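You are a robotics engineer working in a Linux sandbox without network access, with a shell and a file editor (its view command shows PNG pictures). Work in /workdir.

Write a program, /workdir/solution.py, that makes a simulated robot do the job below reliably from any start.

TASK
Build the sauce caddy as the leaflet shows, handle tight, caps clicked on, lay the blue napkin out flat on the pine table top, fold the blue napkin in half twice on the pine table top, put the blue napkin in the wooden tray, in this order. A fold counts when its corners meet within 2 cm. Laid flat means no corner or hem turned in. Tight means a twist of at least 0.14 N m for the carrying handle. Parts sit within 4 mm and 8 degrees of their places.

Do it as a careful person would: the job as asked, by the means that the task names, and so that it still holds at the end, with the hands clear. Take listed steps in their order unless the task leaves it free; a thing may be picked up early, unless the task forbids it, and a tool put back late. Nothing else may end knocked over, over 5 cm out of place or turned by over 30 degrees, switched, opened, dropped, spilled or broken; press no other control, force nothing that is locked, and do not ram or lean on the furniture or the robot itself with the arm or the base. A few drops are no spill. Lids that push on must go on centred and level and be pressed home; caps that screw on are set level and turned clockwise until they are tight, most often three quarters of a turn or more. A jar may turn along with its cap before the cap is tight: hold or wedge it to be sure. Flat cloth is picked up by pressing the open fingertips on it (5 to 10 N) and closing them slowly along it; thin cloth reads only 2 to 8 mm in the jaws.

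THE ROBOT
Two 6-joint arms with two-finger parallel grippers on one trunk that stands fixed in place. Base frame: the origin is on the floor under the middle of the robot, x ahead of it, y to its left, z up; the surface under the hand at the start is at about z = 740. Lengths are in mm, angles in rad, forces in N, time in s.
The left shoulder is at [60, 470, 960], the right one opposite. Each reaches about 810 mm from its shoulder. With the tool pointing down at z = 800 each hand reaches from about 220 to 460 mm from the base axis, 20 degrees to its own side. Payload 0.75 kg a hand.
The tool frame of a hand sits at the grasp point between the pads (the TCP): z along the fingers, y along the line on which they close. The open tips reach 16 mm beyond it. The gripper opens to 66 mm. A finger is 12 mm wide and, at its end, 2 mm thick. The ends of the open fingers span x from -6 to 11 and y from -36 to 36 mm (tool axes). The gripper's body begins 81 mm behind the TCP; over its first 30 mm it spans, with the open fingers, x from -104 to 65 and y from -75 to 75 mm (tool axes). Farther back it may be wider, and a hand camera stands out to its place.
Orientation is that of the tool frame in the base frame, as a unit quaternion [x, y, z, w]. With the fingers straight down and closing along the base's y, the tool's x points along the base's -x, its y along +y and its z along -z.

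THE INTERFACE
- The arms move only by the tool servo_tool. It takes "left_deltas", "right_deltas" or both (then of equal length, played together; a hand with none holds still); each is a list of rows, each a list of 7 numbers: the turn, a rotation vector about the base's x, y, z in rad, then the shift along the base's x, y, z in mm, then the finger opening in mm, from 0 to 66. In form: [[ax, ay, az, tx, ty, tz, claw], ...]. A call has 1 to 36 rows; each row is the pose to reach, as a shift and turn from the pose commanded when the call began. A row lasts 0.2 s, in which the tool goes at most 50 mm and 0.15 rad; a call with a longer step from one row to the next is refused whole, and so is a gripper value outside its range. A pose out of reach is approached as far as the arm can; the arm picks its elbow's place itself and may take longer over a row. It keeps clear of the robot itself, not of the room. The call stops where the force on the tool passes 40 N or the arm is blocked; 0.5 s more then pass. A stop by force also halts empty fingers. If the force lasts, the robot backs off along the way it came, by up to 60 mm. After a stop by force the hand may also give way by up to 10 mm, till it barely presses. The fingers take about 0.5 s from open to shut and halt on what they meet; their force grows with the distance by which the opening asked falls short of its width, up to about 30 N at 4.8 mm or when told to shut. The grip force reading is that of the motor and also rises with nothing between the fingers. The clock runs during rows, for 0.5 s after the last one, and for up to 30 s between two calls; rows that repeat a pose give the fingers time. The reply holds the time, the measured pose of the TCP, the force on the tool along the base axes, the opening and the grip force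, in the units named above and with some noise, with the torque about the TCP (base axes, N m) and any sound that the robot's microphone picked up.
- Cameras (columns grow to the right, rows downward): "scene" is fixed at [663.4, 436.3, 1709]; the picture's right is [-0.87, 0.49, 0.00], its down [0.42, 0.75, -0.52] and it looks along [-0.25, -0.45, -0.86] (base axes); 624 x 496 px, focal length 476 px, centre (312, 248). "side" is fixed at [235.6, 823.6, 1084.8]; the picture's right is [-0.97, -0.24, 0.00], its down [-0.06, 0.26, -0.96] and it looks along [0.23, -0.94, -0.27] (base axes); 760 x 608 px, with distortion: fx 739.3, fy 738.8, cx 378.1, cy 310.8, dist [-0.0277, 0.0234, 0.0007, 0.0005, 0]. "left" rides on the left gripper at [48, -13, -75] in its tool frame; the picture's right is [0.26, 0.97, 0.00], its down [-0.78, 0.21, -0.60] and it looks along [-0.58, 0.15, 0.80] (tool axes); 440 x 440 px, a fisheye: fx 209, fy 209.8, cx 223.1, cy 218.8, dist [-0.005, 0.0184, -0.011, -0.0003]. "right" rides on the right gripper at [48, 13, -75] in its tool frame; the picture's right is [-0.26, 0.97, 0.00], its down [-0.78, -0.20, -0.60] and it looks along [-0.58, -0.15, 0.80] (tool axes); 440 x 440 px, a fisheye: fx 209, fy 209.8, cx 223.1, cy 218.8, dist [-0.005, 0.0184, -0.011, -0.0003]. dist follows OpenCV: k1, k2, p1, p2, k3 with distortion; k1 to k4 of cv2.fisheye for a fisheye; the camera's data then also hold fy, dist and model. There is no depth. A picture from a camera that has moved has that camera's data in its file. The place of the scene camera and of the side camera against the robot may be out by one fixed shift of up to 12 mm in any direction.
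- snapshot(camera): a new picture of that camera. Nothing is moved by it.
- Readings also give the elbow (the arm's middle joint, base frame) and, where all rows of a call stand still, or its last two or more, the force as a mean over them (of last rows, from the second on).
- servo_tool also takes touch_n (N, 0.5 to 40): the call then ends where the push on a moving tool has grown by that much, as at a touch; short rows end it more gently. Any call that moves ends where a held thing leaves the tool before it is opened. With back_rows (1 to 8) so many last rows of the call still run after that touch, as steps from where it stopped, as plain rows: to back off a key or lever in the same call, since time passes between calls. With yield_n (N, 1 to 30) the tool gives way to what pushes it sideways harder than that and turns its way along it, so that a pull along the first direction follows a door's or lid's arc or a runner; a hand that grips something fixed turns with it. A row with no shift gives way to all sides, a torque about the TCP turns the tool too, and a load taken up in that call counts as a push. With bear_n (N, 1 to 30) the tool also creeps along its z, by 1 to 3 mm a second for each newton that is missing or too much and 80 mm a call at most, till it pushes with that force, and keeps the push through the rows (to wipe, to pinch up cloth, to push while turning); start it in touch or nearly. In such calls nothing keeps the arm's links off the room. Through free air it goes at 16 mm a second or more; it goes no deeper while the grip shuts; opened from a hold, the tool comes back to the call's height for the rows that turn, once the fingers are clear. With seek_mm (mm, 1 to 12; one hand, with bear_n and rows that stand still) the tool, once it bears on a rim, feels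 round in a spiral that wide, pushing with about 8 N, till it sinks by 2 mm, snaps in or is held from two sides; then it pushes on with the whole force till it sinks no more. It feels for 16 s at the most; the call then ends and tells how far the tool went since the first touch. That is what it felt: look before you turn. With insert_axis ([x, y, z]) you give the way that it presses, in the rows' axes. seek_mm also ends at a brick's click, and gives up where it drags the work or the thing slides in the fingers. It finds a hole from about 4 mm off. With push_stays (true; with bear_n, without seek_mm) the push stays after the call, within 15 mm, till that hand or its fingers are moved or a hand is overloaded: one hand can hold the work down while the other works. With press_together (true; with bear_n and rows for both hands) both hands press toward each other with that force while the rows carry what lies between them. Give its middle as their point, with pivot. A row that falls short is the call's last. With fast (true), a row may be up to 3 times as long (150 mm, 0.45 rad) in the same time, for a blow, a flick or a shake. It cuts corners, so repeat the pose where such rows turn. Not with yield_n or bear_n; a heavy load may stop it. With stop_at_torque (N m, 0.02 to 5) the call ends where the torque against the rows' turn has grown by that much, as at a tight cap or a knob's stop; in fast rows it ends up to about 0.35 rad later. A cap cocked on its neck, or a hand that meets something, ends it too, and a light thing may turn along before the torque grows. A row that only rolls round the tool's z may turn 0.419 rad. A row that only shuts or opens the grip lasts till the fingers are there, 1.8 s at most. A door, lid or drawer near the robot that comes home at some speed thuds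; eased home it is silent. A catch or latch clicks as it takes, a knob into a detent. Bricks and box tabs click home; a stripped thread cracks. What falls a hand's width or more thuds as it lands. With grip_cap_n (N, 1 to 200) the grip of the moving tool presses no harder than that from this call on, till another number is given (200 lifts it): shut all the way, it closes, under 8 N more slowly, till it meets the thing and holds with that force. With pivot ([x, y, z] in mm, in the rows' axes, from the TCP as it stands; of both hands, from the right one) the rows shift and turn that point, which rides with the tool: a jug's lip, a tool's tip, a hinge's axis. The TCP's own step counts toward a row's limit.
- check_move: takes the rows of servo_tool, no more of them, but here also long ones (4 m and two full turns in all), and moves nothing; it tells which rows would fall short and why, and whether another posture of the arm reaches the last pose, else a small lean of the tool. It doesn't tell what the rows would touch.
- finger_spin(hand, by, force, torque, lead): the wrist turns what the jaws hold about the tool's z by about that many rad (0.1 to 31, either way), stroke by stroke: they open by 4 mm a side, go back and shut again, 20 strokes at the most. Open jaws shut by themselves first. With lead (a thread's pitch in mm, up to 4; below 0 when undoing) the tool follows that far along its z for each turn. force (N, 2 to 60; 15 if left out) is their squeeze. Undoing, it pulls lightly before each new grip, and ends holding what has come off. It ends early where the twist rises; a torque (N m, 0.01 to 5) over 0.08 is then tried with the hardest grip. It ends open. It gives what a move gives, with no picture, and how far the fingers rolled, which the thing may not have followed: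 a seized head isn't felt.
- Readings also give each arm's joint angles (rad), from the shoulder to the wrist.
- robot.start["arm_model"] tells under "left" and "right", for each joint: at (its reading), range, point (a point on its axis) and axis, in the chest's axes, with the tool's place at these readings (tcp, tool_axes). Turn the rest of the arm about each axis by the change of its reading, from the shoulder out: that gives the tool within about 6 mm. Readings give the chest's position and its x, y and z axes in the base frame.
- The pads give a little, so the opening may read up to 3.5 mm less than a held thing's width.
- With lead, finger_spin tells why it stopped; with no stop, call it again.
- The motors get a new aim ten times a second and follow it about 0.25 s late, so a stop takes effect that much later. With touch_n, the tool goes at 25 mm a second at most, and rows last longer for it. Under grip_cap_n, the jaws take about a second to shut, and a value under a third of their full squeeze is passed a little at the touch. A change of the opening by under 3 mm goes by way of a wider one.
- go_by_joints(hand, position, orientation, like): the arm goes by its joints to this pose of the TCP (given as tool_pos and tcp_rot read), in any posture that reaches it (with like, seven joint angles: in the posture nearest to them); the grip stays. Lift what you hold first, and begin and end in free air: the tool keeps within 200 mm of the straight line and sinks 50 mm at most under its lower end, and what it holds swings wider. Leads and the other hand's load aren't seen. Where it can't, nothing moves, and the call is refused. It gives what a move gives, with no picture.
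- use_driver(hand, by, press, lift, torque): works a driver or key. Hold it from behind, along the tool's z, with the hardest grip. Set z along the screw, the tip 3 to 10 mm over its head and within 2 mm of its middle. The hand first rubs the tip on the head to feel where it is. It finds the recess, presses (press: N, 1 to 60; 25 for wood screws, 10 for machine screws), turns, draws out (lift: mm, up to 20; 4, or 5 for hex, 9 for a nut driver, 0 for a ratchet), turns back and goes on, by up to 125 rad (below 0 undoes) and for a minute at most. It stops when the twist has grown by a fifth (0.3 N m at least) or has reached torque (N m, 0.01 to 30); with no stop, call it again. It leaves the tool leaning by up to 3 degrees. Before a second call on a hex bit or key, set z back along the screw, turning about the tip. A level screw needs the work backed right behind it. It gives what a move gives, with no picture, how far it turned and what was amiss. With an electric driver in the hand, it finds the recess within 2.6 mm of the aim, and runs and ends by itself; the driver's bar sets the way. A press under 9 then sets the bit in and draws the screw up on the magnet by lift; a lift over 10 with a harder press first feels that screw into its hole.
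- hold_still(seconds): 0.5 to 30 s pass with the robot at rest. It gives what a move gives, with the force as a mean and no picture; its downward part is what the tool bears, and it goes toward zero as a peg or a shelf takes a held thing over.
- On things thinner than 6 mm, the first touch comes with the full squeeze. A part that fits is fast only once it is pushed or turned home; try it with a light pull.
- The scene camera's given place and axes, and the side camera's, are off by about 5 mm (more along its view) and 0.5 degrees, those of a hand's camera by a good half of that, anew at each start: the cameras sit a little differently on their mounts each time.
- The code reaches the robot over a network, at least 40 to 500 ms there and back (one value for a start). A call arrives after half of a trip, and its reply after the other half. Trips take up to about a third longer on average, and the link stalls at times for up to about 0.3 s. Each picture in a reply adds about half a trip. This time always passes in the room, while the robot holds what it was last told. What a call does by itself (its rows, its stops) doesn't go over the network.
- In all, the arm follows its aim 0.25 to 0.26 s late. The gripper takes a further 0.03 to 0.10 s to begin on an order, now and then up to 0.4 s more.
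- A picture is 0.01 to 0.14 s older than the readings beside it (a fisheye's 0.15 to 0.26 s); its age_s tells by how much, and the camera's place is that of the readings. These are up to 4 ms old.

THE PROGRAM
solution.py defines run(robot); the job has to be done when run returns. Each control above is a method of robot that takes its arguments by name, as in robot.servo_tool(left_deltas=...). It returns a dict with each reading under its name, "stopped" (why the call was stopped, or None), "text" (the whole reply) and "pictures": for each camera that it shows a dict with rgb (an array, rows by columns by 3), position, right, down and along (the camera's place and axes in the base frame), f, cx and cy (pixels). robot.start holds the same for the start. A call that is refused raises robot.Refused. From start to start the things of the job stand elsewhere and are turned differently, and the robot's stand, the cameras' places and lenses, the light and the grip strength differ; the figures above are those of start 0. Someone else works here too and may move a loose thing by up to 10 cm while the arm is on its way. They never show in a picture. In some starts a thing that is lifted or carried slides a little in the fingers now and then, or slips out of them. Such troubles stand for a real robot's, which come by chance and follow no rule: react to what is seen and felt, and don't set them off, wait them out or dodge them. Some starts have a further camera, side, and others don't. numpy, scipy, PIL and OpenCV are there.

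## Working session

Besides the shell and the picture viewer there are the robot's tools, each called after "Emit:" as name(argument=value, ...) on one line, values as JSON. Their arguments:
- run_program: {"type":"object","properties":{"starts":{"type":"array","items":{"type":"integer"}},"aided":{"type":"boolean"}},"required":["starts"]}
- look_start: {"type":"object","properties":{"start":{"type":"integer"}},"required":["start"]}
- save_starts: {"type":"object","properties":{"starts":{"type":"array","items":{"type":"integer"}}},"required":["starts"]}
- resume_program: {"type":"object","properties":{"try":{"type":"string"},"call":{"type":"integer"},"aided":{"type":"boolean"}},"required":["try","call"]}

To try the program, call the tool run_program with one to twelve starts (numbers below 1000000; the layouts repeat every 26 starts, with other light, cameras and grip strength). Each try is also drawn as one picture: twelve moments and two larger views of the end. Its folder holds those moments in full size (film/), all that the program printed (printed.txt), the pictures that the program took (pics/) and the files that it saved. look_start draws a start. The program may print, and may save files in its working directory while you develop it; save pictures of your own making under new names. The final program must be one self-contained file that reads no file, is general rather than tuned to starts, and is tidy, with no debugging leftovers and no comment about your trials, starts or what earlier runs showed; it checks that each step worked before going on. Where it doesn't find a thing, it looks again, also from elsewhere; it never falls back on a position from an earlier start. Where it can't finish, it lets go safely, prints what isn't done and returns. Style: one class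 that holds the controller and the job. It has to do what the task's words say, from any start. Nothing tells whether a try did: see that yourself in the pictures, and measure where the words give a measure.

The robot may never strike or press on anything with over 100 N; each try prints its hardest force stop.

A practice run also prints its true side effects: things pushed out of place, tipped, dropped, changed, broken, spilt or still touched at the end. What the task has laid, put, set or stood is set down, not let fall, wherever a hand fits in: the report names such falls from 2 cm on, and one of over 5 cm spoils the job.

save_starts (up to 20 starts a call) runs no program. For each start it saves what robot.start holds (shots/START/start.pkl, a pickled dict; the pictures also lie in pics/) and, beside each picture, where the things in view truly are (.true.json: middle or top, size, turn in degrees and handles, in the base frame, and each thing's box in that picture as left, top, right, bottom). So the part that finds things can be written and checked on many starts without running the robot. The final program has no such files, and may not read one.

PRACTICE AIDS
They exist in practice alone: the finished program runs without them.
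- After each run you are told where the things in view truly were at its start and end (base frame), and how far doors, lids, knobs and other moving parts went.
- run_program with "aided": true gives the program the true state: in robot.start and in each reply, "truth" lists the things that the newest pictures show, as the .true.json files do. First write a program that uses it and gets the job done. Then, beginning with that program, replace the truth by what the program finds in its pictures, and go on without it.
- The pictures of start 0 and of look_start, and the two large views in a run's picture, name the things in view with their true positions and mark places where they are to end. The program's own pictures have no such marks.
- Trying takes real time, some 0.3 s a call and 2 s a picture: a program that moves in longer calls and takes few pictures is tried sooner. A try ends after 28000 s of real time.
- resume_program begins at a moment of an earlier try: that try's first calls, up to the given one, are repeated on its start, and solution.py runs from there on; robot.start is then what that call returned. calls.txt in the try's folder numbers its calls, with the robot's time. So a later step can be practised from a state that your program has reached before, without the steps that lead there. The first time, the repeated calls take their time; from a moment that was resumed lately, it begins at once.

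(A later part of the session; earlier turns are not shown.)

Emit:
run_program(starts=[8,34,60,86,112,138,164,190,216,242,268,294], aided=true)

```text
start 8: the program ran to its end; ended at 769 s after 408 calls; force stops 0; side effects: none; picture: runs/095_start8/film.png
truly, at the start (base frame, mm): sauce caddy middle [387.0, 189.0, 760.0], turned 14.0 degrees; red squeeze bottle middle [521.0, 262.0, 787.0], turned -5.0 degrees; yellow squeeze bottle middle [565.0, 385.0, 787.0], turned -21.0 degrees; green squeeze bottle middle [473.0, 333.0, 787.0], turned -176.0 degrees; salt shaker middle [587.0, -340.0, 778.0], turned 22.0 degrees; carrying handle middle [523.0, -261.0, 811.0], turned -173.0 degrees; red nozzle cap middle [544.0, 456.0, 756.0], turned 23.0 degrees; yellow nozzle cap middle [427.0, 426.0, 756.0], turned -20.0 degrees; green nozzle cap middle [573.0, -16.0, 756.0], turned -116.0 degrees; blue napkin middle [447.0, -52.0, 761.0], its own corners [[450.0, -18.0, 741.0], [419.0, -131.0, 742.0], [411.0, -1.0, 741.0], [507.0, 41.0, 740.0]], 19% lying open; pine table top top [590.0, 0.0, 740.0], turned 90.0 degrees; tray top [377.0, -354.0, 745.0], turned -91.0 degrees; wooden tray middle [377.0, -354.0, 751.0], turned -91.0 degrees
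truly, at the end (base frame, mm): sauce caddy middle [368.0, 268.0, 760.0], turned 14.0 degrees; red squeeze bottle middle [521.0, 262.0, 787.0], turned -5.0 degrees; yellow squeeze bottle middle [565.0, 385.0, 787.0], turned -21.0 degrees; green squeeze bottle middle [473.0, 333.0, 787.0], turned -176.0 degrees; salt shaker middle [587.0, -340.0, 778.0], turned 22.0 degrees; carrying handle middle [431.0, -625.0, 811.0], turned 141.0 degrees; red nozzle cap middle [544.0, 456.0, 756.0], turned 23.0 degrees; yellow nozzle cap middle [427.0, 426.0, 756.0], turned -20.0 degrees; green nozzle cap middle [557.0, -627.0, 756.0], turned -99.0 degrees; blue napkin middle [340.0, 81.0, 746.0], its own corners [[273.0, 127.0, 754.0], [264.0, 133.0, 749.0], [288.0, 150.0, 757.0], [284.0, 126.0, 748.0]], 24% lying open; pine table top top [590.0, 0.0, 740.0], turned 90.0 degrees; tray top [377.0, -354.0, 745.0], turned -91.0 degrees; wooden tray middle [377.0, -354.0, 751.0], turned -91.0 degrees

start 34: the program ran to its end; ended at 591 s after 297 calls; force stops 0; side effects: none; picture: runs/095_start34/film.png
truly, at the start (base frame, mm): sauce caddy middle [387.0, 189.0, 760.0], turned 14.0 degrees; red squeeze bottle middle [521.0, 262.0, 787.0], turned -5.0 degrees; yellow squeeze bottle middle [565.0, 385.0, 787.0], turned -21.0 degrees; green squeeze bottle middle [473.0, 333.0, 787.0], turned -176.0 degrees; salt shaker middle [587.0, -340.0, 778.0], turned 22.0 degrees; carrying handle middle [523.0, -261.0, 811.0], turned -173.0 degrees; red nozzle cap middle [544.0, 456.0, 756.0], turned 23.0 degrees; yellow nozzle cap middle [427.0, 426.0, 756.0], turned -20.0 degrees; green nozzle cap middle [573.0, -16.0, 756.0], turned -116.0 degrees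; blue napkin middle [447.0, -52.0, 761.0], its own corners [[450.0, -18.0, 741.0], [419.0, -131.0, 742.0], [411.0, -1.0, 741.0], [507.0, 41.0, 740.0]], 19% lying open; pine table top top [590.0, 0.0, 740.0], turned 90.0 degrees; tray top [377.0, -354.0, 745.0], turned -91.0 degrees; wooden tray middle [377.0, -354.0, 751.0], turned -91.0 degrees; leaflet middle [765.0, 45.0, 873.0], turned -82.0 degrees
truly, at the end (base frame, mm): sauce caddy middle [323.0, 264.0, 760.0], turned 15.0 degrees; red squeeze bottle middle [521.0, 262.0, 787.0], turned -5.0 degrees; yellow squeeze bottle middle [565.0, 385.0, 787.0], turned -21.0 degrees; green squeeze bottle middle [473.0, 333.0, 787.0], turned -176.0 degrees; salt shaker middle [587.0, -340.0, 778.0], turned 22.0 degrees; carrying handle middle [430.0, -624.0, 811.0], turned 140.0 degrees; red nozzle cap middle [544.0, 456.0, 756.0], turned 23.0 degrees; yellow nozzle cap middle [427.0, 426.0, 756.0], turned -20.0 degrees; blue napkin middle [370.0, -17.0, 751.0], its own corners [[455.0, -13.0, 741.0], [436.0, -60.0, 741.0], [403.0, 91.0, 762.0], [393.0, 96.0, 759.0]], 28% lying open; pine table top top [590.0, 0.0, 740.0], turned 90.0 degrees; tray top [377.0, -354.0, 745.0], turned -91.0 degrees; wooden tray middle [377.0, -354.0, 751.0], turned -91.0 degrees; leaflet middle [765.0, 45.0, 873.0], turned -82.0 degrees

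start 60: the program ran to its end; ended at 612 s after 293 calls; force stops 0; side effects: none; picture: runs/095_start60/film.png
truly, at the start (base frame, mm): sauce caddy middle [387.0, 189.0, 760.0], turned 14.0 degrees; red squeeze bottle middle [521.0, 262.0, 787.0], turned -5.0 degrees; yellow squeeze bottle middle [565.0, 385.0, 787.0], turned -21.0 degrees; green squeeze bottle middle [473.0, 333.0, 787.0], turned -176.0 degrees; salt shaker middle [587.0, -340.0, 778.0], turned 22.0 degrees; carrying handle middle [523.0, -261.0, 811.0], turned -173.0 degrees; red nozzle cap middle [544.0, 456.0, 756.0], turned 23.0 degrees; yellow nozzle cap middle [427.0, 426.0, 756.0], turned -20.0 degrees; green nozzle cap middle [573.0, -16.0, 756.0], turned -116.0 degrees; blue napkin middle [447.0, -52.0, 761.0], its own corners [[450.0, -18.0, 741.0], [419.0, -131.0, 742.0], [411.0, -1.0, 741.0], [507.0, 41.0, 740.0]], 19% lying open; pine table top top [590.0, 0.0, 740.0], turned 90.0 degrees; tray top [377.0, -354.0, 745.0], turned -91.0 degrees; wooden tray middle [377.0, -354.0, 751.0], turned -91.0 degrees
truly, at the end (base frame, mm): sauce caddy middle [368.0, 274.0, 760.0], turned 13.0 degrees; red squeeze bottle middle [521.0, 262.0, 787.0], turned -5.0 degrees; yellow squeeze bottle middle [565.0, 385.0, 787.0], turned -21.0 degrees; green squeeze bottle middle [473.0, 333.0, 787.0], turned -176.0 degrees; salt shaker middle [587.0, -340.0, 778.0], turned 22.0 degrees; carrying handle middle [429.0, -624.0, 811.0], turned 141.0 degrees; red nozzle cap middle [544.0, 456.0, 756.0], turned 23.0 degrees; yellow nozzle cap middle [427.0, 426.0, 756.0], turned -20.0 degrees; green nozzle cap middle [557.0, -629.0, 756.0], turned -100.0 degrees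; blue napkin middle [405.0, -15.0, 751.0], its own corners [[295.0, -47.0, 757.0], [363.0, -12.0, 742.0], [336.0, 36.0, 741.0], [400.0, 68.0, 766.0]], 30% lying open; pine table top top [590.0, 0.0, 740.0], turned 90.0 degrees; tray top [377.0, -354.0, 745.0], turned -91.0 degrees; wooden tray middle [377.0, -354.0, 751.0], turned -91.0 degrees; leaflet middle [765.0, 45.0, 873.0], turned -82.0 degrees

start 86: the program ran to its end; ended at 608 s after 272 calls; force stops 0; side effects: none; picture: runs/095_start86/film.png
truly, at the start (base frame, mm): sauce caddy middle [387.0, 189.0, 760.0], turned 14.0 degrees; red squeeze bottle middle [521.0, 262.0, 787.0], turned -5.0 degrees; yellow squeeze bottle middle [565.0, 385.0, 787.0], turned -21.0 degrees; green squeeze bottle middle [473.0, 333.0, 787.0], turned -176.0 degrees; salt shaker middle [587.0, -340.0, 778.0], turned 22.0 degrees; carrying handle middle [523.0, -261.0, 811.0], turned -173.0 degrees; red nozzle cap middle [544.0, 456.0, 756.0], turned 23.0 degrees; yellow nozzle cap middle [427.0, 426.0, 756.0], turned -20.0 degrees; green nozzle cap middle [573.0, -16.0, 756.0], turned -116.0 degrees; blue napkin middle [447.0, -52.0, 761.0], its own corners [[450.0, -18.0, 741.0], [419.0, -131.0, 742.0], [411.0, -1.0, 741.0], [507.0, 41.0, 740.0]], 19% lying open; pine table top top [590.0, 0.0, 740.0], turned 90.0 degrees; tray top [377.0, -354.0, 745.0], turned -91.0 degrees; wooden tray middle [377.0, -354.0, 751.0], turned -91.0 degrees
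truly, at the end (base frame, mm): sauce caddy middle [366.0, 273.0, 760.0], turned 13.0 degrees; red squeeze bottle middle [521.0, 262.0, 787.0], turned -5.0 degrees; yellow squeeze bottle middle [565.0, 385.0, 787.0], turned -21.0 degrees; green squeeze bottle middle [473.0, 333.0, 787.0], turned -176.0 degrees; salt shaker middle [587.0, -340.0, 778.0], turned 22.0 degrees; carrying handle middle [429.0, -624.0, 811.0], turned 141.0 degrees; red nozzle cap middle [544.0, 456.0, 756.0], turned 23.0 degrees; yellow nozzle cap middle [427.0, 426.0, 756.0], turned -20.0 degrees; green nozzle cap middle [559.0, -629.0, 756.0], turned -98.0 degrees; blue napkin middle [378.0, -12.0, 752.0], its own corners [[432.0, -2.0, 741.0], [467.0, -37.0, 741.0], [404.0, 74.0, 779.0], [364.0, 45.0, 776.0]], 24% lying open; pine table top top [590.0, 0.0, 740.0], turned 90.0 degrees; tray top [377.0, -354.0, 745.0], turned -91.0 degrees; wooden tray middle [377.0, -354.0, 751.0], turned -91.0 degrees; leaflet middle [765.0, 45.0, 873.0], turned -82.0 degrees

start 112: the program ran to its end; ended at 493 s after 206 calls; force stops 0; side effects: none; picture: runs/095_start112/film.png
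truly, at the start (base frame, mm): sauce caddy middle [387.0, 189.0, 760.0], turned 14.0 degrees; red squeeze bottle middle [521.0, 262.0, 787.0], turned -5.0 degrees; yellow squeeze bottle middle [565.0, 385.0, 787.0], turned -21.0 degrees; green squeeze bottle middle [473.0, 333.0, 787.0], turned -176.0 degrees; salt shaker middle [587.0, -340.0, 778.0], turned 22.0 degrees; carrying handle middle [523.0, -261.0, 811.0], turned -173.0 degrees; red nozzle cap middle [544.0, 456.0, 756.0], turned 23.0 degrees; yellow nozzle cap middle [427.0, 426.0, 756.0], turned -20.0 degrees; green nozzle cap middle [573.0, -16.0, 756.0], turned -116.0 degrees; blue napkin middle [447.0, -52.0, 761.0], its own corners [[450.0, -18.0, 741.0], [419.0, -131.0, 742.0], [411.0, -1.0, 741.0], [507.0, 41.0, 740.0]], 19% lying open; pine table top top [590.0, 0.0, 740.0], turned 90.0 degrees; tray top [377.0, -354.0, 745.0], turned -91.0 degrees; wooden tray middle [377.0, -354.0, 751.0], turned -91.0 degrees
truly, at the end (base frame, mm): sauce caddy middle [366.0, 274.0, 760.0], turned 13.0 degrees; red squeeze bottle middle [521.0, 262.0, 787.0], turned -5.0 degrees; yellow squeeze bottle middle [565.0, 385.0, 787.0], turned -21.0 degrees; green squeeze bottle middle [473.0, 333.0, 787.0], turned -176.0 degrees; salt shaker middle [587.0, -340.0, 778.0], turned 22.0 degrees; carrying handle middle [430.0, -625.0, 811.0], turned 141.0 degrees; red nozzle cap middle [544.0, 456.0, 756.0], turned 23.0 degrees; yellow nozzle cap middle [427.0, 426.0, 756.0], turned -20.0 degrees; green nozzle cap middle [555.0, -627.0, 756.0], turned -100.0 degrees; blue napkin middle [432.0, -24.0, 744.0], its own corners [[311.0, 125.0, 741.0], [285.0, -162.0, 745.0], [568.0, -133.0, 741.0], [549.0,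 91.0, 748.0]], 85% lying open; pine table top top [590.0, 0.0, 740.0], turned 90.0 degrees; tray top [377.0, -354.0, 745.0], turned -91.0 degrees; wooden tray middle [377.0, -354.0, 751.0], turned -91.0 degrees; leaflet middle [765.0, 45.0, 873.0], turned -82.0 degrees
KeyError: 'time'

start 138: the program ran to its end; ended at 546 s after 268 calls; force stops 0; side effects: none; picture: runs/095_start138/film.png
truly, at the start (base frame, mm): sauce caddy middle [387.0, 189.0, 760.0], turned 14.0 degrees; red squeeze bottle middle [521.0, 262.0, 787.0], turned -5.0 degrees; yellow squeeze bottle middle [565.0, 385.0, 787.0], turned -21.0 degrees; green squeeze bottle middle [473.0, 333.0, 787.0], turned -176.0 degrees; salt shaker middle [587.0, -340.0, 778.0], turned 22.0 degrees; carrying handle middle [523.0, -261.0, 811.0], turned -173.0 degrees; red nozzle cap middle [544.0, 456.0, 756.0], turned 23.0 degrees; yellow nozzle cap middle [427.0, 426.0, 756.0], turned -20.0 degrees; green nozzle cap middle [573.0, -16.0, 756.0], turned -116.0 degrees; blue napkin middle [447.0, -52.0, 761.0], its own corners [[450.0, -18.0, 741.0], [419.0, -131.0, 742.0], [411.0, -1.0, 741.0], [507.0, 41.0, 740.0]], 19% lying open; pine table top top [590.0, 0.0, 740.0], turned 90.0 degrees; tray top [377.0, -354.0, 745.0], turned -91.0 degrees; wooden tray middle [377.0, -354.0, 751.0], turned -91.0 degrees
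truly, at the end (base frame, mm): sauce caddy middle [365.0, 274.0, 760.0], turned 14.0 degrees; red squeeze bottle middle [521.0, 262.0, 787.0], turned -5.0 degrees; yellow squeeze bottle middle [565.0, 385.0, 787.0], turned -21.0 degrees; green squeeze bottle middle [473.0, 333.0, 787.0], turned -176.0 degrees; salt shaker middle [587.0, -340.0, 778.0], turned 22.0 degrees; carrying handle middle [429.0, -626.0, 811.0], turned 141.0 degrees; red nozzle cap middle [544.0, 456.0, 756.0], turned 23.0 degrees; yellow nozzle cap middle [427.0, 426.0, 756.0], turned -20.0 degrees; green nozzle cap middle [557.0, -628.0, 756.0], turned -98.0 degrees; blue napkin middle [372.0, -9.0, 753.0], its own corners [[409.0, -14.0, 741.0], [425.0, -39.0, 741.0], [405.0, 81.0, 741.0], [393.0, 78.0, 749.0]], 24% lying open; pine table top top [590.0, 0.0, 740.0], turned 90.0 degrees; tray top [377.0, -354.0, 745.0], turned -91.0 degrees; wooden tray middle [377.0, -354.0, 751.0], turned -91.0 degrees; leaflet middle [765.0, 45.0, 873.0], turned -82.0 degrees

start 164: the program ran to its end; ended at 561 s after 287 calls; force stops 0; side effects: none; picture: runs/095_start164/film.png
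truly, at the start (base frame, mm): sauce caddy middle [387.0, 189.0, 760.0], turned 14.0 degrees; red squeeze bottle middle [521.0, 262.0, 787.0], turned -5.0 degrees; yellow squeeze bottle middle [565.0, 385.0, 787.0], turned -21.0 degrees; green squeeze bottle middle [473.0, 333.0, 787.0], turned -176.0 degrees; salt shaker middle [587.0, -340.0, 778.0], turned 22.0 degrees; carrying handle middle [523.0, -261.0, 811.0], turned -173.0 degrees; red nozzle cap middle [544.0, 456.0, 756.0], turned 23.0 degrees; yellow nozzle cap middle [427.0, 426.0, 756.0], turned -20.0 degrees; green nozzle cap middle [573.0, -16.0, 756.0], turned -116.0 degrees; blue napkin middle [447.0, -52.0, 761.0], its own corners [[450.0, -18.0, 741.0], [419.0, -131.0, 742.0], [411.0, -1.0, 741.0], [507.0, 41.0, 740.0]], 19% lying open; pine table top top [590.0, 0.0, 740.0], turned 90.0 degrees; tray top [377.0, -354.0, 745.0], turned -91.0 degrees; wooden tray middle [377.0, -354.0, 751.0], turned -91.0 degrees
truly, at the end (base frame, mm): sauce caddy middle [364.0, 273.0, 760.0], turned 13.0 degrees; red squeeze bottle middle [521.0, 262.0, 787.0], turned -5.0 degrees; yellow squeeze bottle middle [565.0, 385.0, 787.0], turned -21.0 degrees; green squeeze bottle middle [473.0, 333.0, 787.0], turned -176.0 degrees; salt shaker middle [587.0, -340.0, 778.0], turned 22.0 degrees; carrying handle middle [429.0, -626.0, 811.0], turned 140.0 degrees; red nozzle cap middle [544.0, 456.0, 756.0], turned 23.0 degrees; yellow nozzle cap middle [427.0, 426.0, 756.0], turned -20.0 degrees; green nozzle cap middle [555.0, -627.0, 756.0], turned -96.0 degrees; blue napkin middle [369.0, -8.0, 752.0], its own corners [[400.0, 16.0, 740.0], [437.0, -3.0, 740.0], [398.0, 83.0, 742.0], [407.0, 76.0, 756.0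]], 20% lying open; pine table top top [590.0, 0.0, 740.0], turned 90.0 degrees; tray top [377.0, -354.0, 745.0], turned -91.0 degrees; wooden tray middle [377.0, -354.0, 751.0], turned -91.0 degrees; leaflet middle [765.0, 45.0, 873.0], turned -82.0 degrees

start 190: the program ran to its end; ended at 720 s after 355 calls; force stops 0; side effects: none; picture: runs/095_start190/film.png
truly, at the start (base frame, mm): sauce caddy middle [387.0, 189.0, 760.0], turned 14.0 degrees; red squeeze bottle middle [521.0, 262.0, 787.0], turned -5.0 degrees; yellow squeeze bottle middle [565.0, 385.0, 787.0], turned -21.0 degrees; green squeeze bottle middle [473.0, 333.0, 787.0], turned -176.0 degrees; salt shaker middle [587.0, -340.0, 778.0], turned 22.0 degrees; carrying handle middle [523.0, -261.0, 811.0], turned -173.0 degrees; red nozzle cap middle [544.0, 456.0, 756.0], turned 23.0 degrees; yellow nozzle cap middle [427.0, 426.0, 756.0], turned -20.0 degrees; green nozzle cap middle [573.0, -16.0, 756.0], turned -116.0 degrees; blue napkin middle [447.0, -52.0, 761.0], its own corners [[450.0, -18.0, 741.0], [419.0, -131.0, 742.0], [411.0, -1.0, 741.0], [507.0, 41.0, 740.0]], 19% lying open; pine table top top [590.0, 0.0, 740.0], turned 90.0 degrees; tray top [377.0, -354.0, 745.0], turned -91.0 degrees; wooden tray middle [377.0, -354.0, 751.0], turned -91.0 degrees; leaflet middle [765.0, 45.0, 873.0], turned -82.0 degrees
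truly, at the end (base frame, mm): sauce caddy middle [365.0, 272.0, 760.0], turned 13.0 degrees; red squeeze bottle middle [518.0, 267.0, 787.0], turned -6.0 degrees; yellow squeeze bottle middle [565.0, 385.0, 787.0], turned -21.0 degrees; green squeeze bottle middle [473.0, 333.0, 787.0], turned -176.0 degrees; salt shaker middle [587.0, -340.0, 778.0], turned 22.0 degrees; carrying handle middle [429.0, -626.0, 811.0], turned 141.0 degrees; red nozzle cap middle [544.0, 456.0, 756.0], turned 23.0 degrees; yellow nozzle cap middle [427.0, 426.0, 756.0], turned -20.0 degrees; green nozzle cap middle [556.0, -626.0, 756.0], turned -98.0 degrees; blue napkin middle [416.0, -24.0, 754.0], its own corners [[375.0, -59.0, 741.0], [359.0, 79.0, 753.0], [375.0, 84.0, 774.0], [392.0, -17.0, 749.0]], 28% lying open; pine table top top [590.0, 0.0, 740.0], turned 90.0 degrees; tray top [377.0, -354.0, 745.0], turned -91.0 degrees; wooden tray middle [377.0, -354.0, 751.0], turned -91.0 degrees; leaflet middle [765.0, 45.0, 873.0], turned -82.0 degrees

start 216: the program ran to its end; ended at 777 s after 364 calls; force stops 0; side effects: none; picture: runs/095_start216/film.png
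truly, at the start (base frame, mm): sauce caddy middle [387.0, 189.0, 760.0], turned 14.0 degrees; red squeeze bottle middle [521.0, 262.0, 787.0], turned -5.0 degrees; yellow squeeze bottle middle [565.0, 385.0, 787.0], turned -21.0 degrees; green squeeze bottle middle [473.0, 333.0, 787.0], turned -176.0 degrees; salt shaker middle [587.0, -340.0, 778.0], turned 22.0 degrees; carrying handle middle [523.0, -261.0, 811.0], turned -173.0 degrees; red nozzle cap middle [544.0, 456.0, 756.0], turned 23.0 degrees; yellow nozzle cap middle [427.0, 426.0, 756.0], turned -20.0 degrees; green nozzle cap middle [573.0, -16.0, 756.0], turned -116.0 degrees; blue napkin middle [447.0, -52.0, 761.0], its own corners [[450.0, -18.0, 741.0], [419.0, -131.0, 742.0], [411.0, -1.0, 741.0], [507.0, 41.0, 740.0]], 19% lying open; pine table top top [590.0, 0.0, 740.0], turned 90.0 degrees; tray top [377.0, -354.0, 745.0], turned -91.0 degrees; wooden tray middle [377.0, -354.0, 751.0], turned -91.0 degrees
truly, at the end (base frame, mm): sauce caddy middle [370.0, 309.0, 760.0], turned 0.0 degrees; red squeeze bottle middle [521.0, 262.0, 787.0], turned -5.0 degrees; yellow squeeze bottle middle [565.0, 385.0, 787.0], turned -21.0 degrees; green squeeze bottle middle [473.0, 333.0, 787.0], turned -176.0 degrees; salt shaker middle [587.0, -340.0, 778.0], turned 22.0 degrees; carrying handle middle [429.0, -626.0, 811.0], turned 140.0 degrees; red nozzle cap middle [544.0, 456.0, 756.0], turned 23.0 degrees; yellow nozzle cap middle [427.0, 426.0, 756.0], turned -20.0 degrees; green nozzle cap middle [556.0, -627.0, 756.0], turned -100.0 degrees; blue napkin middle [292.0, 105.0, 744.0], its own corners [[223.0, 166.0, 739.0], [224.0, 145.0, 754.0], [221.0, 148.0, 770.0], [224.0, 161.0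, 730.0]], 26% lying open; pine table top top [590.0, 0.0, 740.0], turned 90.0 degrees; tray top [377.0, -354.0, 745.0], turned -91.0 degrees; wooden tray middle [377.0, -354.0, 751.0], turned -91.0 degrees

start 242: the program ran to its end; ended at 691 s after 297 calls; force stops 0; side effects: none; picture: runs/095_start242/film.png
truly, at the start (base frame, mm): sauce caddy middle [387.0, 189.0, 760.0], turned 14.0 degrees; red squeeze bottle middle [521.0, 262.0, 787.0], turned -5.0 degrees; yellow squeeze bottle middle [565.0, 385.0, 787.0], turned -21.0 degrees; green squeeze bottle middle [473.0, 333.0, 787.0], turned -176.0 degrees; salt shaker middle [587.0, -340.0, 778.0], turned 22.0 degrees; carrying handle middle [523.0, -261.0, 811.0], turned -173.0 degrees; red nozzle cap middle [544.0, 456.0, 756.0], turned 23.0 degrees; yellow nozzle cap middle [427.0, 426.0, 756.0], turned -20.0 degrees; green nozzle cap middle [573.0, -16.0, 756.0], turned -116.0 degrees; blue napkin middle [447.0, -52.0, 761.0], its own corners [[450.0, -18.0, 741.0], [419.0, -131.0, 742.0], [411.0, -1.0, 741.0], [507.0, 41.0, 740.0]], 19% lying open; pine table top top [590.0, 0.0, 740.0], turned 90.0 degrees; tray top [377.0, -354.0, 745.0], turned -91.0 degrees; wooden tray middle [377.0, -354.0, 751.0], turned -91.0 degrees
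truly, at the end (base frame, mm): sauce caddy middle [364.0, 274.0, 760.0], turned 13.0 degrees; red squeeze bottle middle [521.0, 262.0, 787.0], turned -5.0 degrees; yellow squeeze bottle middle [565.0, 385.0, 787.0], turned -21.0 degrees; green squeeze bottle middle [473.0, 333.0, 787.0], turned -176.0 degrees; salt shaker middle [587.0, -340.0, 778.0], turned 22.0 degrees; carrying handle middle [430.0, -626.0, 811.0], turned 145.0 degrees; red nozzle cap middle [544.0, 456.0, 756.0], turned 23.0 degrees; yellow nozzle cap middle [427.0, 426.0, 756.0], turned -20.0 degrees; green nozzle cap middle [622.0, 49.0, 756.0], turned -119.0 degrees; blue napkin middle [330.0, 72.0, 747.0], its own corners [[265.0, 97.0, 743.0], [274.0, 154.0, 747.0], [253.0, 144.0, 743.0], [343.0, 22.0, 747.0]], 25% lying open; pine table top top [590.0, 0.0, 740.0], turned 90.0 degrees; tray top [377.0, -354.0, 745.0], turned -91.0 degrees; wooden tray middle [377.0, -354.0, 751.0], turned -91.0 degrees
Trouble: the right arm does not get to where it is sent.

start 268: the program ran to its end; ended at 526 s after 258 calls; force stops 0; side effects: none; picture: runs/095_start268/film.png
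truly, at the start (base frame, mm): sauce caddy middle [387.0, 189.0, 760.0], turned 14.0 degrees; red squeeze bottle middle [521.0, 262.0, 787.0], turned -5.0 degrees; yellow squeeze bottle middle [565.0, 385.0, 787.0], turned -21.0 degrees; green squeeze bottle middle [473.0, 333.0, 787.0], turned -176.0 degrees; salt shaker middle [587.0, -340.0, 778.0], turned 22.0 degrees; carrying handle middle [523.0, -261.0, 811.0], turned -173.0 degrees; red nozzle cap middle [544.0, 456.0, 756.0], turned 23.0 degrees; yellow nozzle cap middle [427.0, 426.0, 756.0], turned -20.0 degrees; green nozzle cap middle [573.0, -16.0, 756.0], turned -116.0 degrees; blue napkin middle [447.0, -52.0, 761.0], its own corners [[450.0, -18.0, 741.0], [419.0, -131.0, 742.0], [411.0, -1.0, 741.0], [507.0, 41.0, 740.0]], 19% lying open; pine table top top [590.0, 0.0, 740.0], turned 90.0 degrees; tray top [377.0, -354.0, 745.0], turned -91.0 degrees; wooden tray middle [377.0, -354.0, 751.0], turned -91.0 degrees
truly, at the end (base frame, mm): sauce caddy middle [366.0, 275.0, 760.0], turned 13.0 degrees; red squeeze bottle middle [521.0, 262.0, 787.0], turned -5.0 degrees; yellow squeeze bottle middle [565.0, 385.0, 787.0], turned -21.0 degrees; green squeeze bottle middle [473.0, 333.0, 787.0], turned -176.0 degrees; salt shaker middle [587.0, -340.0, 778.0], turned 22.0 degrees; carrying handle middle [428.0, -626.0, 811.0], turned 144.0 degrees; red nozzle cap middle [544.0, 456.0, 756.0], turned 23.0 degrees; yellow nozzle cap middle [427.0, 426.0, 756.0], turned -20.0 degrees; green nozzle cap middle [555.0, -626.0, 756.0], turned -94.0 degrees; blue napkin middle [364.0, -5.0, 750.0], its own corners [[416.0, -36.0, 741.0], [441.0, -57.0, 741.0], [416.0, 88.0, 742.0], [403.0, 92.0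, 747.0]], 31% lying open; pine table top top [590.0, 0.0, 740.0], turned 90.0 degrees; tray top [377.0, -354.0, 745.0], turned -91.0 degrees; wooden tray middle [377.0, -354.0, 751.0], turned -91.0 degrees; leaflet middle [765.0, 45.0, 873.0], turned -82.0 degrees

start 294: the program ran to its end; ended at 545 s after 265 calls; force stops 0; side effects: none; picture: runs/095_start294/film.png
truly, at the start (base frame, mm): sauce caddy middle [387.0, 189.0, 760.0], turned 14.0 degrees; red squeeze bottle middle [521.0, 262.0, 787.0], turned -5.0 degrees; yellow squeeze bottle middle [565.0, 385.0, 787.0], turned -21.0 degrees; green squeeze bottle middle [473.0, 333.0, 787.0], turned -176.0 degrees; salt shaker middle [587.0, -340.0, 778.0], turned 22.0 degrees; carrying handle middle [523.0, -261.0, 811.0], turned -173.0 degrees; red nozzle cap middle [544.0, 456.0, 756.0], turned 23.0 degrees; yellow nozzle cap middle [427.0, 426.0, 756.0], turned -20.0 degrees; green nozzle cap middle [573.0, -16.0, 756.0], turned -116.0 degrees; blue napkin middle [447.0, -52.0, 761.0], its own corners [[450.0, -18.0, 741.0], [419.0, -131.0, 742.0], [411.0, -1.0, 741.0], [507.0, 41.0, 740.0]], 19% lying open; pine table top top [590.0, 0.0, 740.0], turned 90.0 degrees; tray top [377.0, -354.0, 745.0], turned -91.0 degrees; wooden tray middle [377.0, -354.0, 751.0], turned -91.0 degrees
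truly, at the end (base frame, mm): sauce caddy middle [368.0, 274.0, 760.0], turned 13.0 degrees; red squeeze bottle middle [521.0, 262.0, 787.0], turned -5.0 degrees; yellow squeeze bottle middle [565.0, 385.0, 787.0], turned -21.0 degrees; green squeeze bottle middle [473.0, 333.0, 787.0], turned -176.0 degrees; salt shaker middle [587.0, -340.0, 778.0], turned 22.0 degrees; carrying handle middle [430.0, -624.0, 811.0], turned 140.0 degrees; red nozzle cap middle [544.0, 456.0, 756.0], turned 23.0 degrees; yellow nozzle cap middle [427.0, 426.0, 756.0], turned -20.0 degrees; green nozzle cap middle [556.0, -627.0, 756.0], turned -98.0 degrees; blue napkin middle [374.0, -11.0, 751.0], its own corners [[363.0, -6.0, 741.0], [355.0, 14.0, 741.0], [405.0, 49.0, 756.0], [402.0, 65.0, 761.0]], 22% lying open; pine table top top [590.0, 0.0, 740.0], turned 90.0 degrees; tray top [377.0, -354.0, 745.0], turned -91.0 degrees; wooden tray middle [377.0, -354.0, 751.0], turned -91.0 degrees; leaflet middle [765.0, 45.0, 873.0], turned -82.0 degrees
```

```bash
cd /workdir/dev; python3 ov.py 95; python3 f1.py 95 | cut -c1-170; grep -h -E "INSETS|MISS" ../runs/095_start{34,60,86}/log.txt | sed 's/array//g' | cut -c1-170; awk '/STEP fold_across/{f=1} f' ../runs/095_start34/log.txt | sed -n 8,60p | cut -c1-250
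```

```text
8: A built@138 19% T 24% S 52% S 97% h 98% h 97% 94% h 97% h 98% S 89% 89%
     across@529#268 e29 [20.5 0.16] mend e27 [18.7 0.36]
     along@655#341 e28 ly0.00 e30 [12.6 0.08] end@769 real 1153
34: B built@143 19% T 30% S 68% S 97% h 97% h 97%
     across@371#180 e52 [10.1 0.51] mend e5 [8.5 0.03]
     along@492#247 e6 ly0.00 LOST e162 end@590 real 912
60: A built@147 19% T 24% S 62% S 97% h 96% h 97%
     across@387#175 e78 [10.5 0.56] mend e18 [10.7 0.04]
     along@514#245 e18 ly0.00 LOST e155 end@611 real 934
86: B built@154 19% T 28% S 54% S 99% h 98% h 99%
     across@412#180 e9 [5.5 0.03]
     along@503#225 e10 ly0.00 LOST e136 end@607 real 992
112: A built@152 19% T 26% S 51% S 58% S 63% S 85% 85% end@491 real 809
138: B built@139 19% T 25% SLIP S 56% S 94% h 95% h 96%
     across@374#176 e10 [6.0 0.04]
     along@452#221 e9 ly0.00 LOST e121 end@546 real 900
164: A built@138 19% T 25% S 71% S 97% h 97% h 97%
     across@397#193 e15 [9.0 0.03]
     along@469#239 e15 ly0.00 LOST e94 end@560 real 902
190: B built@142 19% T 26% S 57% S 30% S 51% S 93% h 95% 95%
     across@499#233 e81 [10.9 0.39] mend e48 [18.6 0.42]
     along@627#308 e46 ly0.00 LOST e146 end@719 real 1190
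216: A built@147 19% T 26% S 73% S 98% h 98% h 98%
     across@432#192 e70 [11.3 0.58] mend e21 [13.9 0.09]
     along@567#264 e21 ly0.00 e31 [18.0 0.47] mend e42 [20.2 0.39] end@776 real 1162
242: B SLIP built@191 20% T 28% S 54% S 97% h 95% h 95%
     across@461#186 e58 [113.5 0.09]
     along@537#226 e63 ly0.00 e151 [10.4 0.19] end@689 real 978
268: A built@143 19% T 26% S 54% S 98% h 97% h 96%
     across@352#166 e14 [9.2 0.05]
     along@426#210 e14 ly0.00 LOST e153 end@525 real 843
294: B built@148 19% T 26% S 62% S 96% h 96% h 97%
     across@396#180 e24 [8.2 0.08]
     along@449#217 e23 ly0.00 LOST e83 end@544 real 880
95 8 L  bite(2,25) T(44,21,14) down(39,22,18) open(41,17,22) wiped(23,15,13) off(16,11,9) z1 3.0
95 8 R  bite(19,8) T(5,8,11) down(-9,24,15) open(-3,26,25) wiped(-7,26,22) off(-13,25,24) z1 17.0
95 34 L  bite(18,19) T(39,22,42) down(36,18,48) open(48,6,13) wiped(48,6,13) off(52,6,11) z1 5.0
95 34 R  bite(23,23) T(42,26,33) down(42,28,33) open(44,17,33) wiped(37,17,36) off(37,15,35) z1 1.0
95 60 L  bite(20,32) T(35,24,12) down(27,14,26) open(33,14,25) wiped(33,14,25) off(31,24,12) z1 1.0
95 60 R  bite(34,29) T(35,39,13) down(35,40,14) open(54,48,23) wiped(72,19,3) off(76,19,3) z1 1.0
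95 86 L  bite(17,19) T(31,31,21) down(22,33,28) open(23,19,18) wiped(18,17,12) off(5,7,6) z1 1.0
95 86 R  bite(14,23) T(31,20,17) down(28,21,19) open(24,15,25) wiped(10,9,15) off(3,-2,10) z1 2.0
95 138 L  bite(15,19) T(23,29,19) down(15,17,31) open(10,11,18) wiped(6,10,2) off(5,9,2) z1 1.0
95 138 R  bite(18,25) T(26,23,17) down(17,30,24) open(7,17,18) wiped(5,5,4) off(6,-6,5) z1 8.0
95 164 L  bite(23,36) T(40,32,12) down(35,20,20) open(28,8,18) wiped(21,8,6) off(10,4,2) z1 1.0
95 164 R  bite(30,28) T(34,29,12) down(30,28,16) open(38,14,18) wiped(31,7,15) off(15,-1,12) z1 13.0
95 190 L  bite(15,25) T(28,25,17) down(30,17,17) open(40,16,22) wiped(40,16,22) off(29,24,23) z1 9.0
95 190 R  bite(20,24) T(21,24,18) down(21,23,18) open(34,35,31) wiped(77,15,16) off(81,8,14) z1 9.0
95 216 L  bite(31,21) T(21,41,13) down(22,37,14) open(30,38,24) wiped(18,36,17) off(4,35,17) z1 3.0
95 216 R  bite(14,41) T(39,24,13) down(39,23,15) open(59,16,21) wiped(67,-7,3) off(70,-6,3) z1 1.0
95 242 L  bite(22,24) T(38,27,41) down(36,24,43) open(58,9,3) wiped(58,9,3) off(58,9,3) z1 1.0
95 242 R  bite(16,23) T(36,18,35) down(27,17,46) open(45,-1,26) wiped(45,-1,26) off(45,-1,26) z1 12.0
95 268 L  bite(23,28) T(38,36,12) down(32,34,19) open(29,24,20) wiped(22,16,9) off(12,8,2) z1 1.0
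95 268 R  bite(29,34) T(36,31,12) down(33,33,15) open(22,14,31) wiped(13,5,13) off(4,-3,8) z1 7.0
95 294 L  bite(18,20) T(28,27,16) down(21,28,24) open(24,23,20) wiped(15,17,10) off(15,17,10) z1 1.0
95 294 R  bite(18,24) T(29,18,20) down(28,19,21) open(19,7,31) wiped(8,1,8) off(8,1,8) z1 13.0
193 t396 INSETS [([23., 31.]), ([26., 29.])] LEANS [0.76 0.84]
199 t408 MISS [([ 0.06, -0.13, -1.03]), ([-0.03, -0.32, -1.29])]
204 t411 MISS [([11.9,  2.3, 23.8]), ([ 8.4, -0.4, 15.5])] [([-0.02, -0.33, -0.88]), ([-0.05, -0.53, -1.21])]
279 t547 INSETS [([24., 34.]), ([10., 27.])] LEANS [0.84 0.88]
187 t407 INSETS [([31., 34.]), ([32., 36.])] LEANS [0.84 0.8 ]
193 t420 MISS [([-0.03, -0.26, -0.95]), ([-0.01, -0.26, -1.31])]
198 t424 MISS [([0.6, 1. , 0. ]), ([ 2.1, -0.3,  0.9])] [([-0.03, -0.54, -0.86]), ([-0.05, -0.55, -1.18])]
275 t568 INSETS [([28., 29.]), ([16., 24.])] LEANS [0.84 0.8 ]
193 t440 INSETS [([24., 29.]), ([26., 28.])] LEANS [0.88 0.84]
199 t454 MISS [([ 0.02, -0.3 , -1.18]), ([-0.02, -0.36, -1.15])]
204 t460 MISS [([ 1.2, -4.7,  2.9]), ([ 0.3, -1. , -0.6])] [([-0.01, -0.58, -1.06]), ([-0.04, -0.66, -1.04])]
254 t560 INSETS [([30., 32.]), ([16., 28.])] LEANS [0.88 0.88]
184 t377 > pinch ({left:rec,right:rec})
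186 t380   settle 2 [-0.5  1.7 -2.4] [-0.1  0.1 -0.3]
187 t382   settle 1 [-1.5  1.  -0.5] [-0.4 -0.3  0.4]
190 t386 LANDED {'left': [6.1, -2.7, -0.3, 0.025], 'right': [2.5, 2.3, 2.7, 0.025]}
191 t394 SHUT {'left': [1.2, -12.3, 0.2, 0.056], 'right': [-3.2, 10.1, 3.0, 0.055]}
192 t396 = pinch True gaps 2.0 1.6
192 t396 NIP [(0.001, 39.0, True), (0.001, 39.0, True)]
192 t396 = take True gaps 2.0 1.6
193 t396 HANG held [[548, -117, 754], [291, -164, 741], [259, 120, 746], [521, 128, 750]] [] tips [524. 126. 742.] [ 547. -117.  758.] span 245.2 Fy -0.4 3.4 g 2.0 1.6
193 t396 TILT [np.float64(-0.15), np.float64(-0.3)]
193 t396 INSETS [array([23., 31.]), array([26., 29.])] LEANS [0.76 0.84]
195 t403 HANG up [[427, -124, 846], [292, -164, 741], [255, 119, 745], [396, 113, 858]] [] tips [399. 111. 851.] [ 426. -125.  848.] span 237.3 Fy -3.4 2.8 g 2.0 1.6
198 t403   measure corner [256.4 121.9 742. ] d [ 1.3 -3.4 -0. ] axis [ 0. -0.] share 0.75 
198 t403   measure corner [ 294.  -168.8  742. ] d [ 6.2 -7.2  0. ] axis [-0. -0.] share 0.74 
199 t408 MISS [array([ 0.06, -0.13, -1.03]), array([-0.03, -0.32, -1.29])]
202 t408   measure corner [255.4 121.8 742. ] d [-1.  -0.1 -0. ] axis [ 0. -0.] share 0.64 
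202 t408   measure corner [ 294.  -167.1  742. ] d [-0.   1.6  0. ] axis [ 0. -0.] share 0.49 
203 t410   < servo_tool {}  ["left hand out of reach, approached as far as the arm can: row 6 (row 6: the arm would meet the robot's body; short by 4.0 mm and 0.0 rad)"]
204 t411   < servo_tool {}  ["left hand out of reach, approached as far as the arm can: row 1 (row 1: the arm would meet the robot's body; short by 4.0 mm and 0.0 rad)"]
204 t411 MISS [array([11.9,  2.3, 23.8]), array([ 8.4, -0.4, 15.5])] [array([-0.02, -0.33, -0.88]), array([-0.05, -0.53, -1.21])]
205 t411 HANG down [[327, -135, 773], [285, -163, 741], [255, 119, 746], [291, 101, 788]] [('10', 60), ('32', 58)] tips [294.  97. 782.] [ 327. -137.  773.] span 237.0 Fy -1.4 0.5 g 2.0 1.6
207 t414 HANG open [[329, -146, 773], [285, -163, 741], [255, 119, 745], [303, 113, 753]] [('10', 57), ('32', 49)] tips [298.  99. 781.] [ 328. -138.  772.] span 238.6 Fy 2.2 0.2 g 34.1 34.4
209 t420   < servo_tool {}  ["left hand out of reach, approached as far as the arm can: row 5 (row 5: the arm can't take that pose from this posture; short by 5.0 mm and 0.035 rad)"]
210 t420 HANG wiped [[322, -146, 776], [285, -163, 741], [255, 119, 745], [303, 113, 753]] [('10', 54), ('32', 49)] tips [311. 195. 829.] [ 339. -226.  829.] span 421.2 Fy 0.0 -0.6 g 34.1 34.4
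210 t420 > hover ({left:rec,right:rec})
212 t429 = hover True gaps 0.0 0.3
213 t431   settle 1 [-0.9 -0.7 -0.4] [ 0.1 -0.3 -0.2]
214 t433   settle 1 [ 0.8 -0.2  0.5] [0.1 0.  0.1]
216 t435 HANG pinned [[327, -139, 768], [286, -162, 741], [257, 116, 746], [306, 109, 750]] [('10', 54), ('32', 50)] tips [298.  87. 741.] [ 333. -128.  742.] span 217.6 Fy 3.6 -3.2 g 0.0 0.3
219 t441 HANG off [[319, -153, 775], [282, -168, 741], [254, 120, 745], [306, 114, 751]] [('10', 52), ('32', 53)] tips [264. 115. 818.] [ 303. -157.  821.] span 275.1 Fy -0.3 -0.3 g 62.2 62.4
220 t441 CLOSE ['left']
220 t441 = fold True gaps 62.2 62.4
220 t441 > give_up_hold ()
225 t449   measure tray [ 379.  -354.3  740. ] d [ 0.3 -0.2 -0. ] axis [-0.  0.] share 0.88 [T [377.0, -354.0] z[740.0, 762.0] tilt 0 yaw -91.0]
225 t449 NAP view [[319, -153, 775], [282, -168, 741], [254, 120, 745], [306, 114, 751]] open 50 775.0 [('10', 52), ('32', 53)]
225 t449    area 202 [(283, -164, 89, 2), (426, -159, 87, 4), (396, 138, 88, 3), (256, 120, 86, 2)]
225 t449 UNTIDY 10.1 0.51 [137. 299. 141. 286.]
225 t449 > mend ([[291.4, -165.9, 742.0], [427.9, -159.7, 742.0], [397.9, 137.9, 742.0], [258.4, 118.5, 742.0]])
225 t449 > hover ({left:rec,right:rec})
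227 t454 = hover True gaps 0.0 0.2
228 t456   settle 1 [-0.  -0.4  0.4] [ 0.4 -0.1  0. ]
229 t458   settle 1 [0.2 1.8 0.7] [ 0.5 -0.5  0.1]
231 t459 HANG pinned [[320, -152, 774], [284, -168, 741], [257, 120, 745], [309, 112, 751]] [('10', 51), ('32', 53)] tips [351. 102. 742.] [ 378. -128.  744.] span 231.0 Fy 2.3 -3.2 g 0.0 0.2
234 t466 HANG brushed [[285, -165, 749], [283, -167, 741], [250, 114, 744], [260, 97, 748]] [('10', 8), ('32', 20)] tips [307. 100. 817.] [ 334. -136.  821.] span 238.0 Fy -0.4 -0.2 g 65.7 65.9
234 t466 > hover ({right:rec,left:rec})
236 t474 = hover True gaps 0.0 0.0
237 t476   settle 1 [0.5 0.7 0.1] [-0.3 -0.2  0.4]
238 t478   settle 1 [-1.1 -0.5  0. ] [ 0.1 -0.1 -0. ]
240 t480 HANG pinned [[287, -164, 748], [284, -166, 741], [252, 111, 745], [261, 94, 748]] [('10', 8), ('32', 19)] tips [300.  83. 741.] [ 326. -122.  741.] span 206.3 Fy 4.0 -3.9 g 0.0 0.0
243 t486 HANG mended [[283, -171, 746], [283, -170, 741], [248, 116, 744], [251, 112, 746]] [('10', 5), ('32', 5)] tips [268. 112. 815.] [ 298. -155.  818.] span 268.0 Fy -0.5 0.4 g 62.0 61.9
247 t492   measure tray [ 378.9 -354.2  740. ] d [-0.  0. -0.] axis [-0.  0.] share 0.92 [T [377.0, -354.0] z[740.0, 762.0] tilt 0 yaw -91.0]
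247 t492 NAP view [[283, -171, 746], [283, -170, 741], [248, 116, 744], [251, 112, 746]] open 51 751.0 [('10', 5), ('32', 5)]
247 t492    area 203 [(428, -157, 87, 4), (389, 138, 87, 3), (250, 119, 81, 4), (287, -171, 87, 3)]
```

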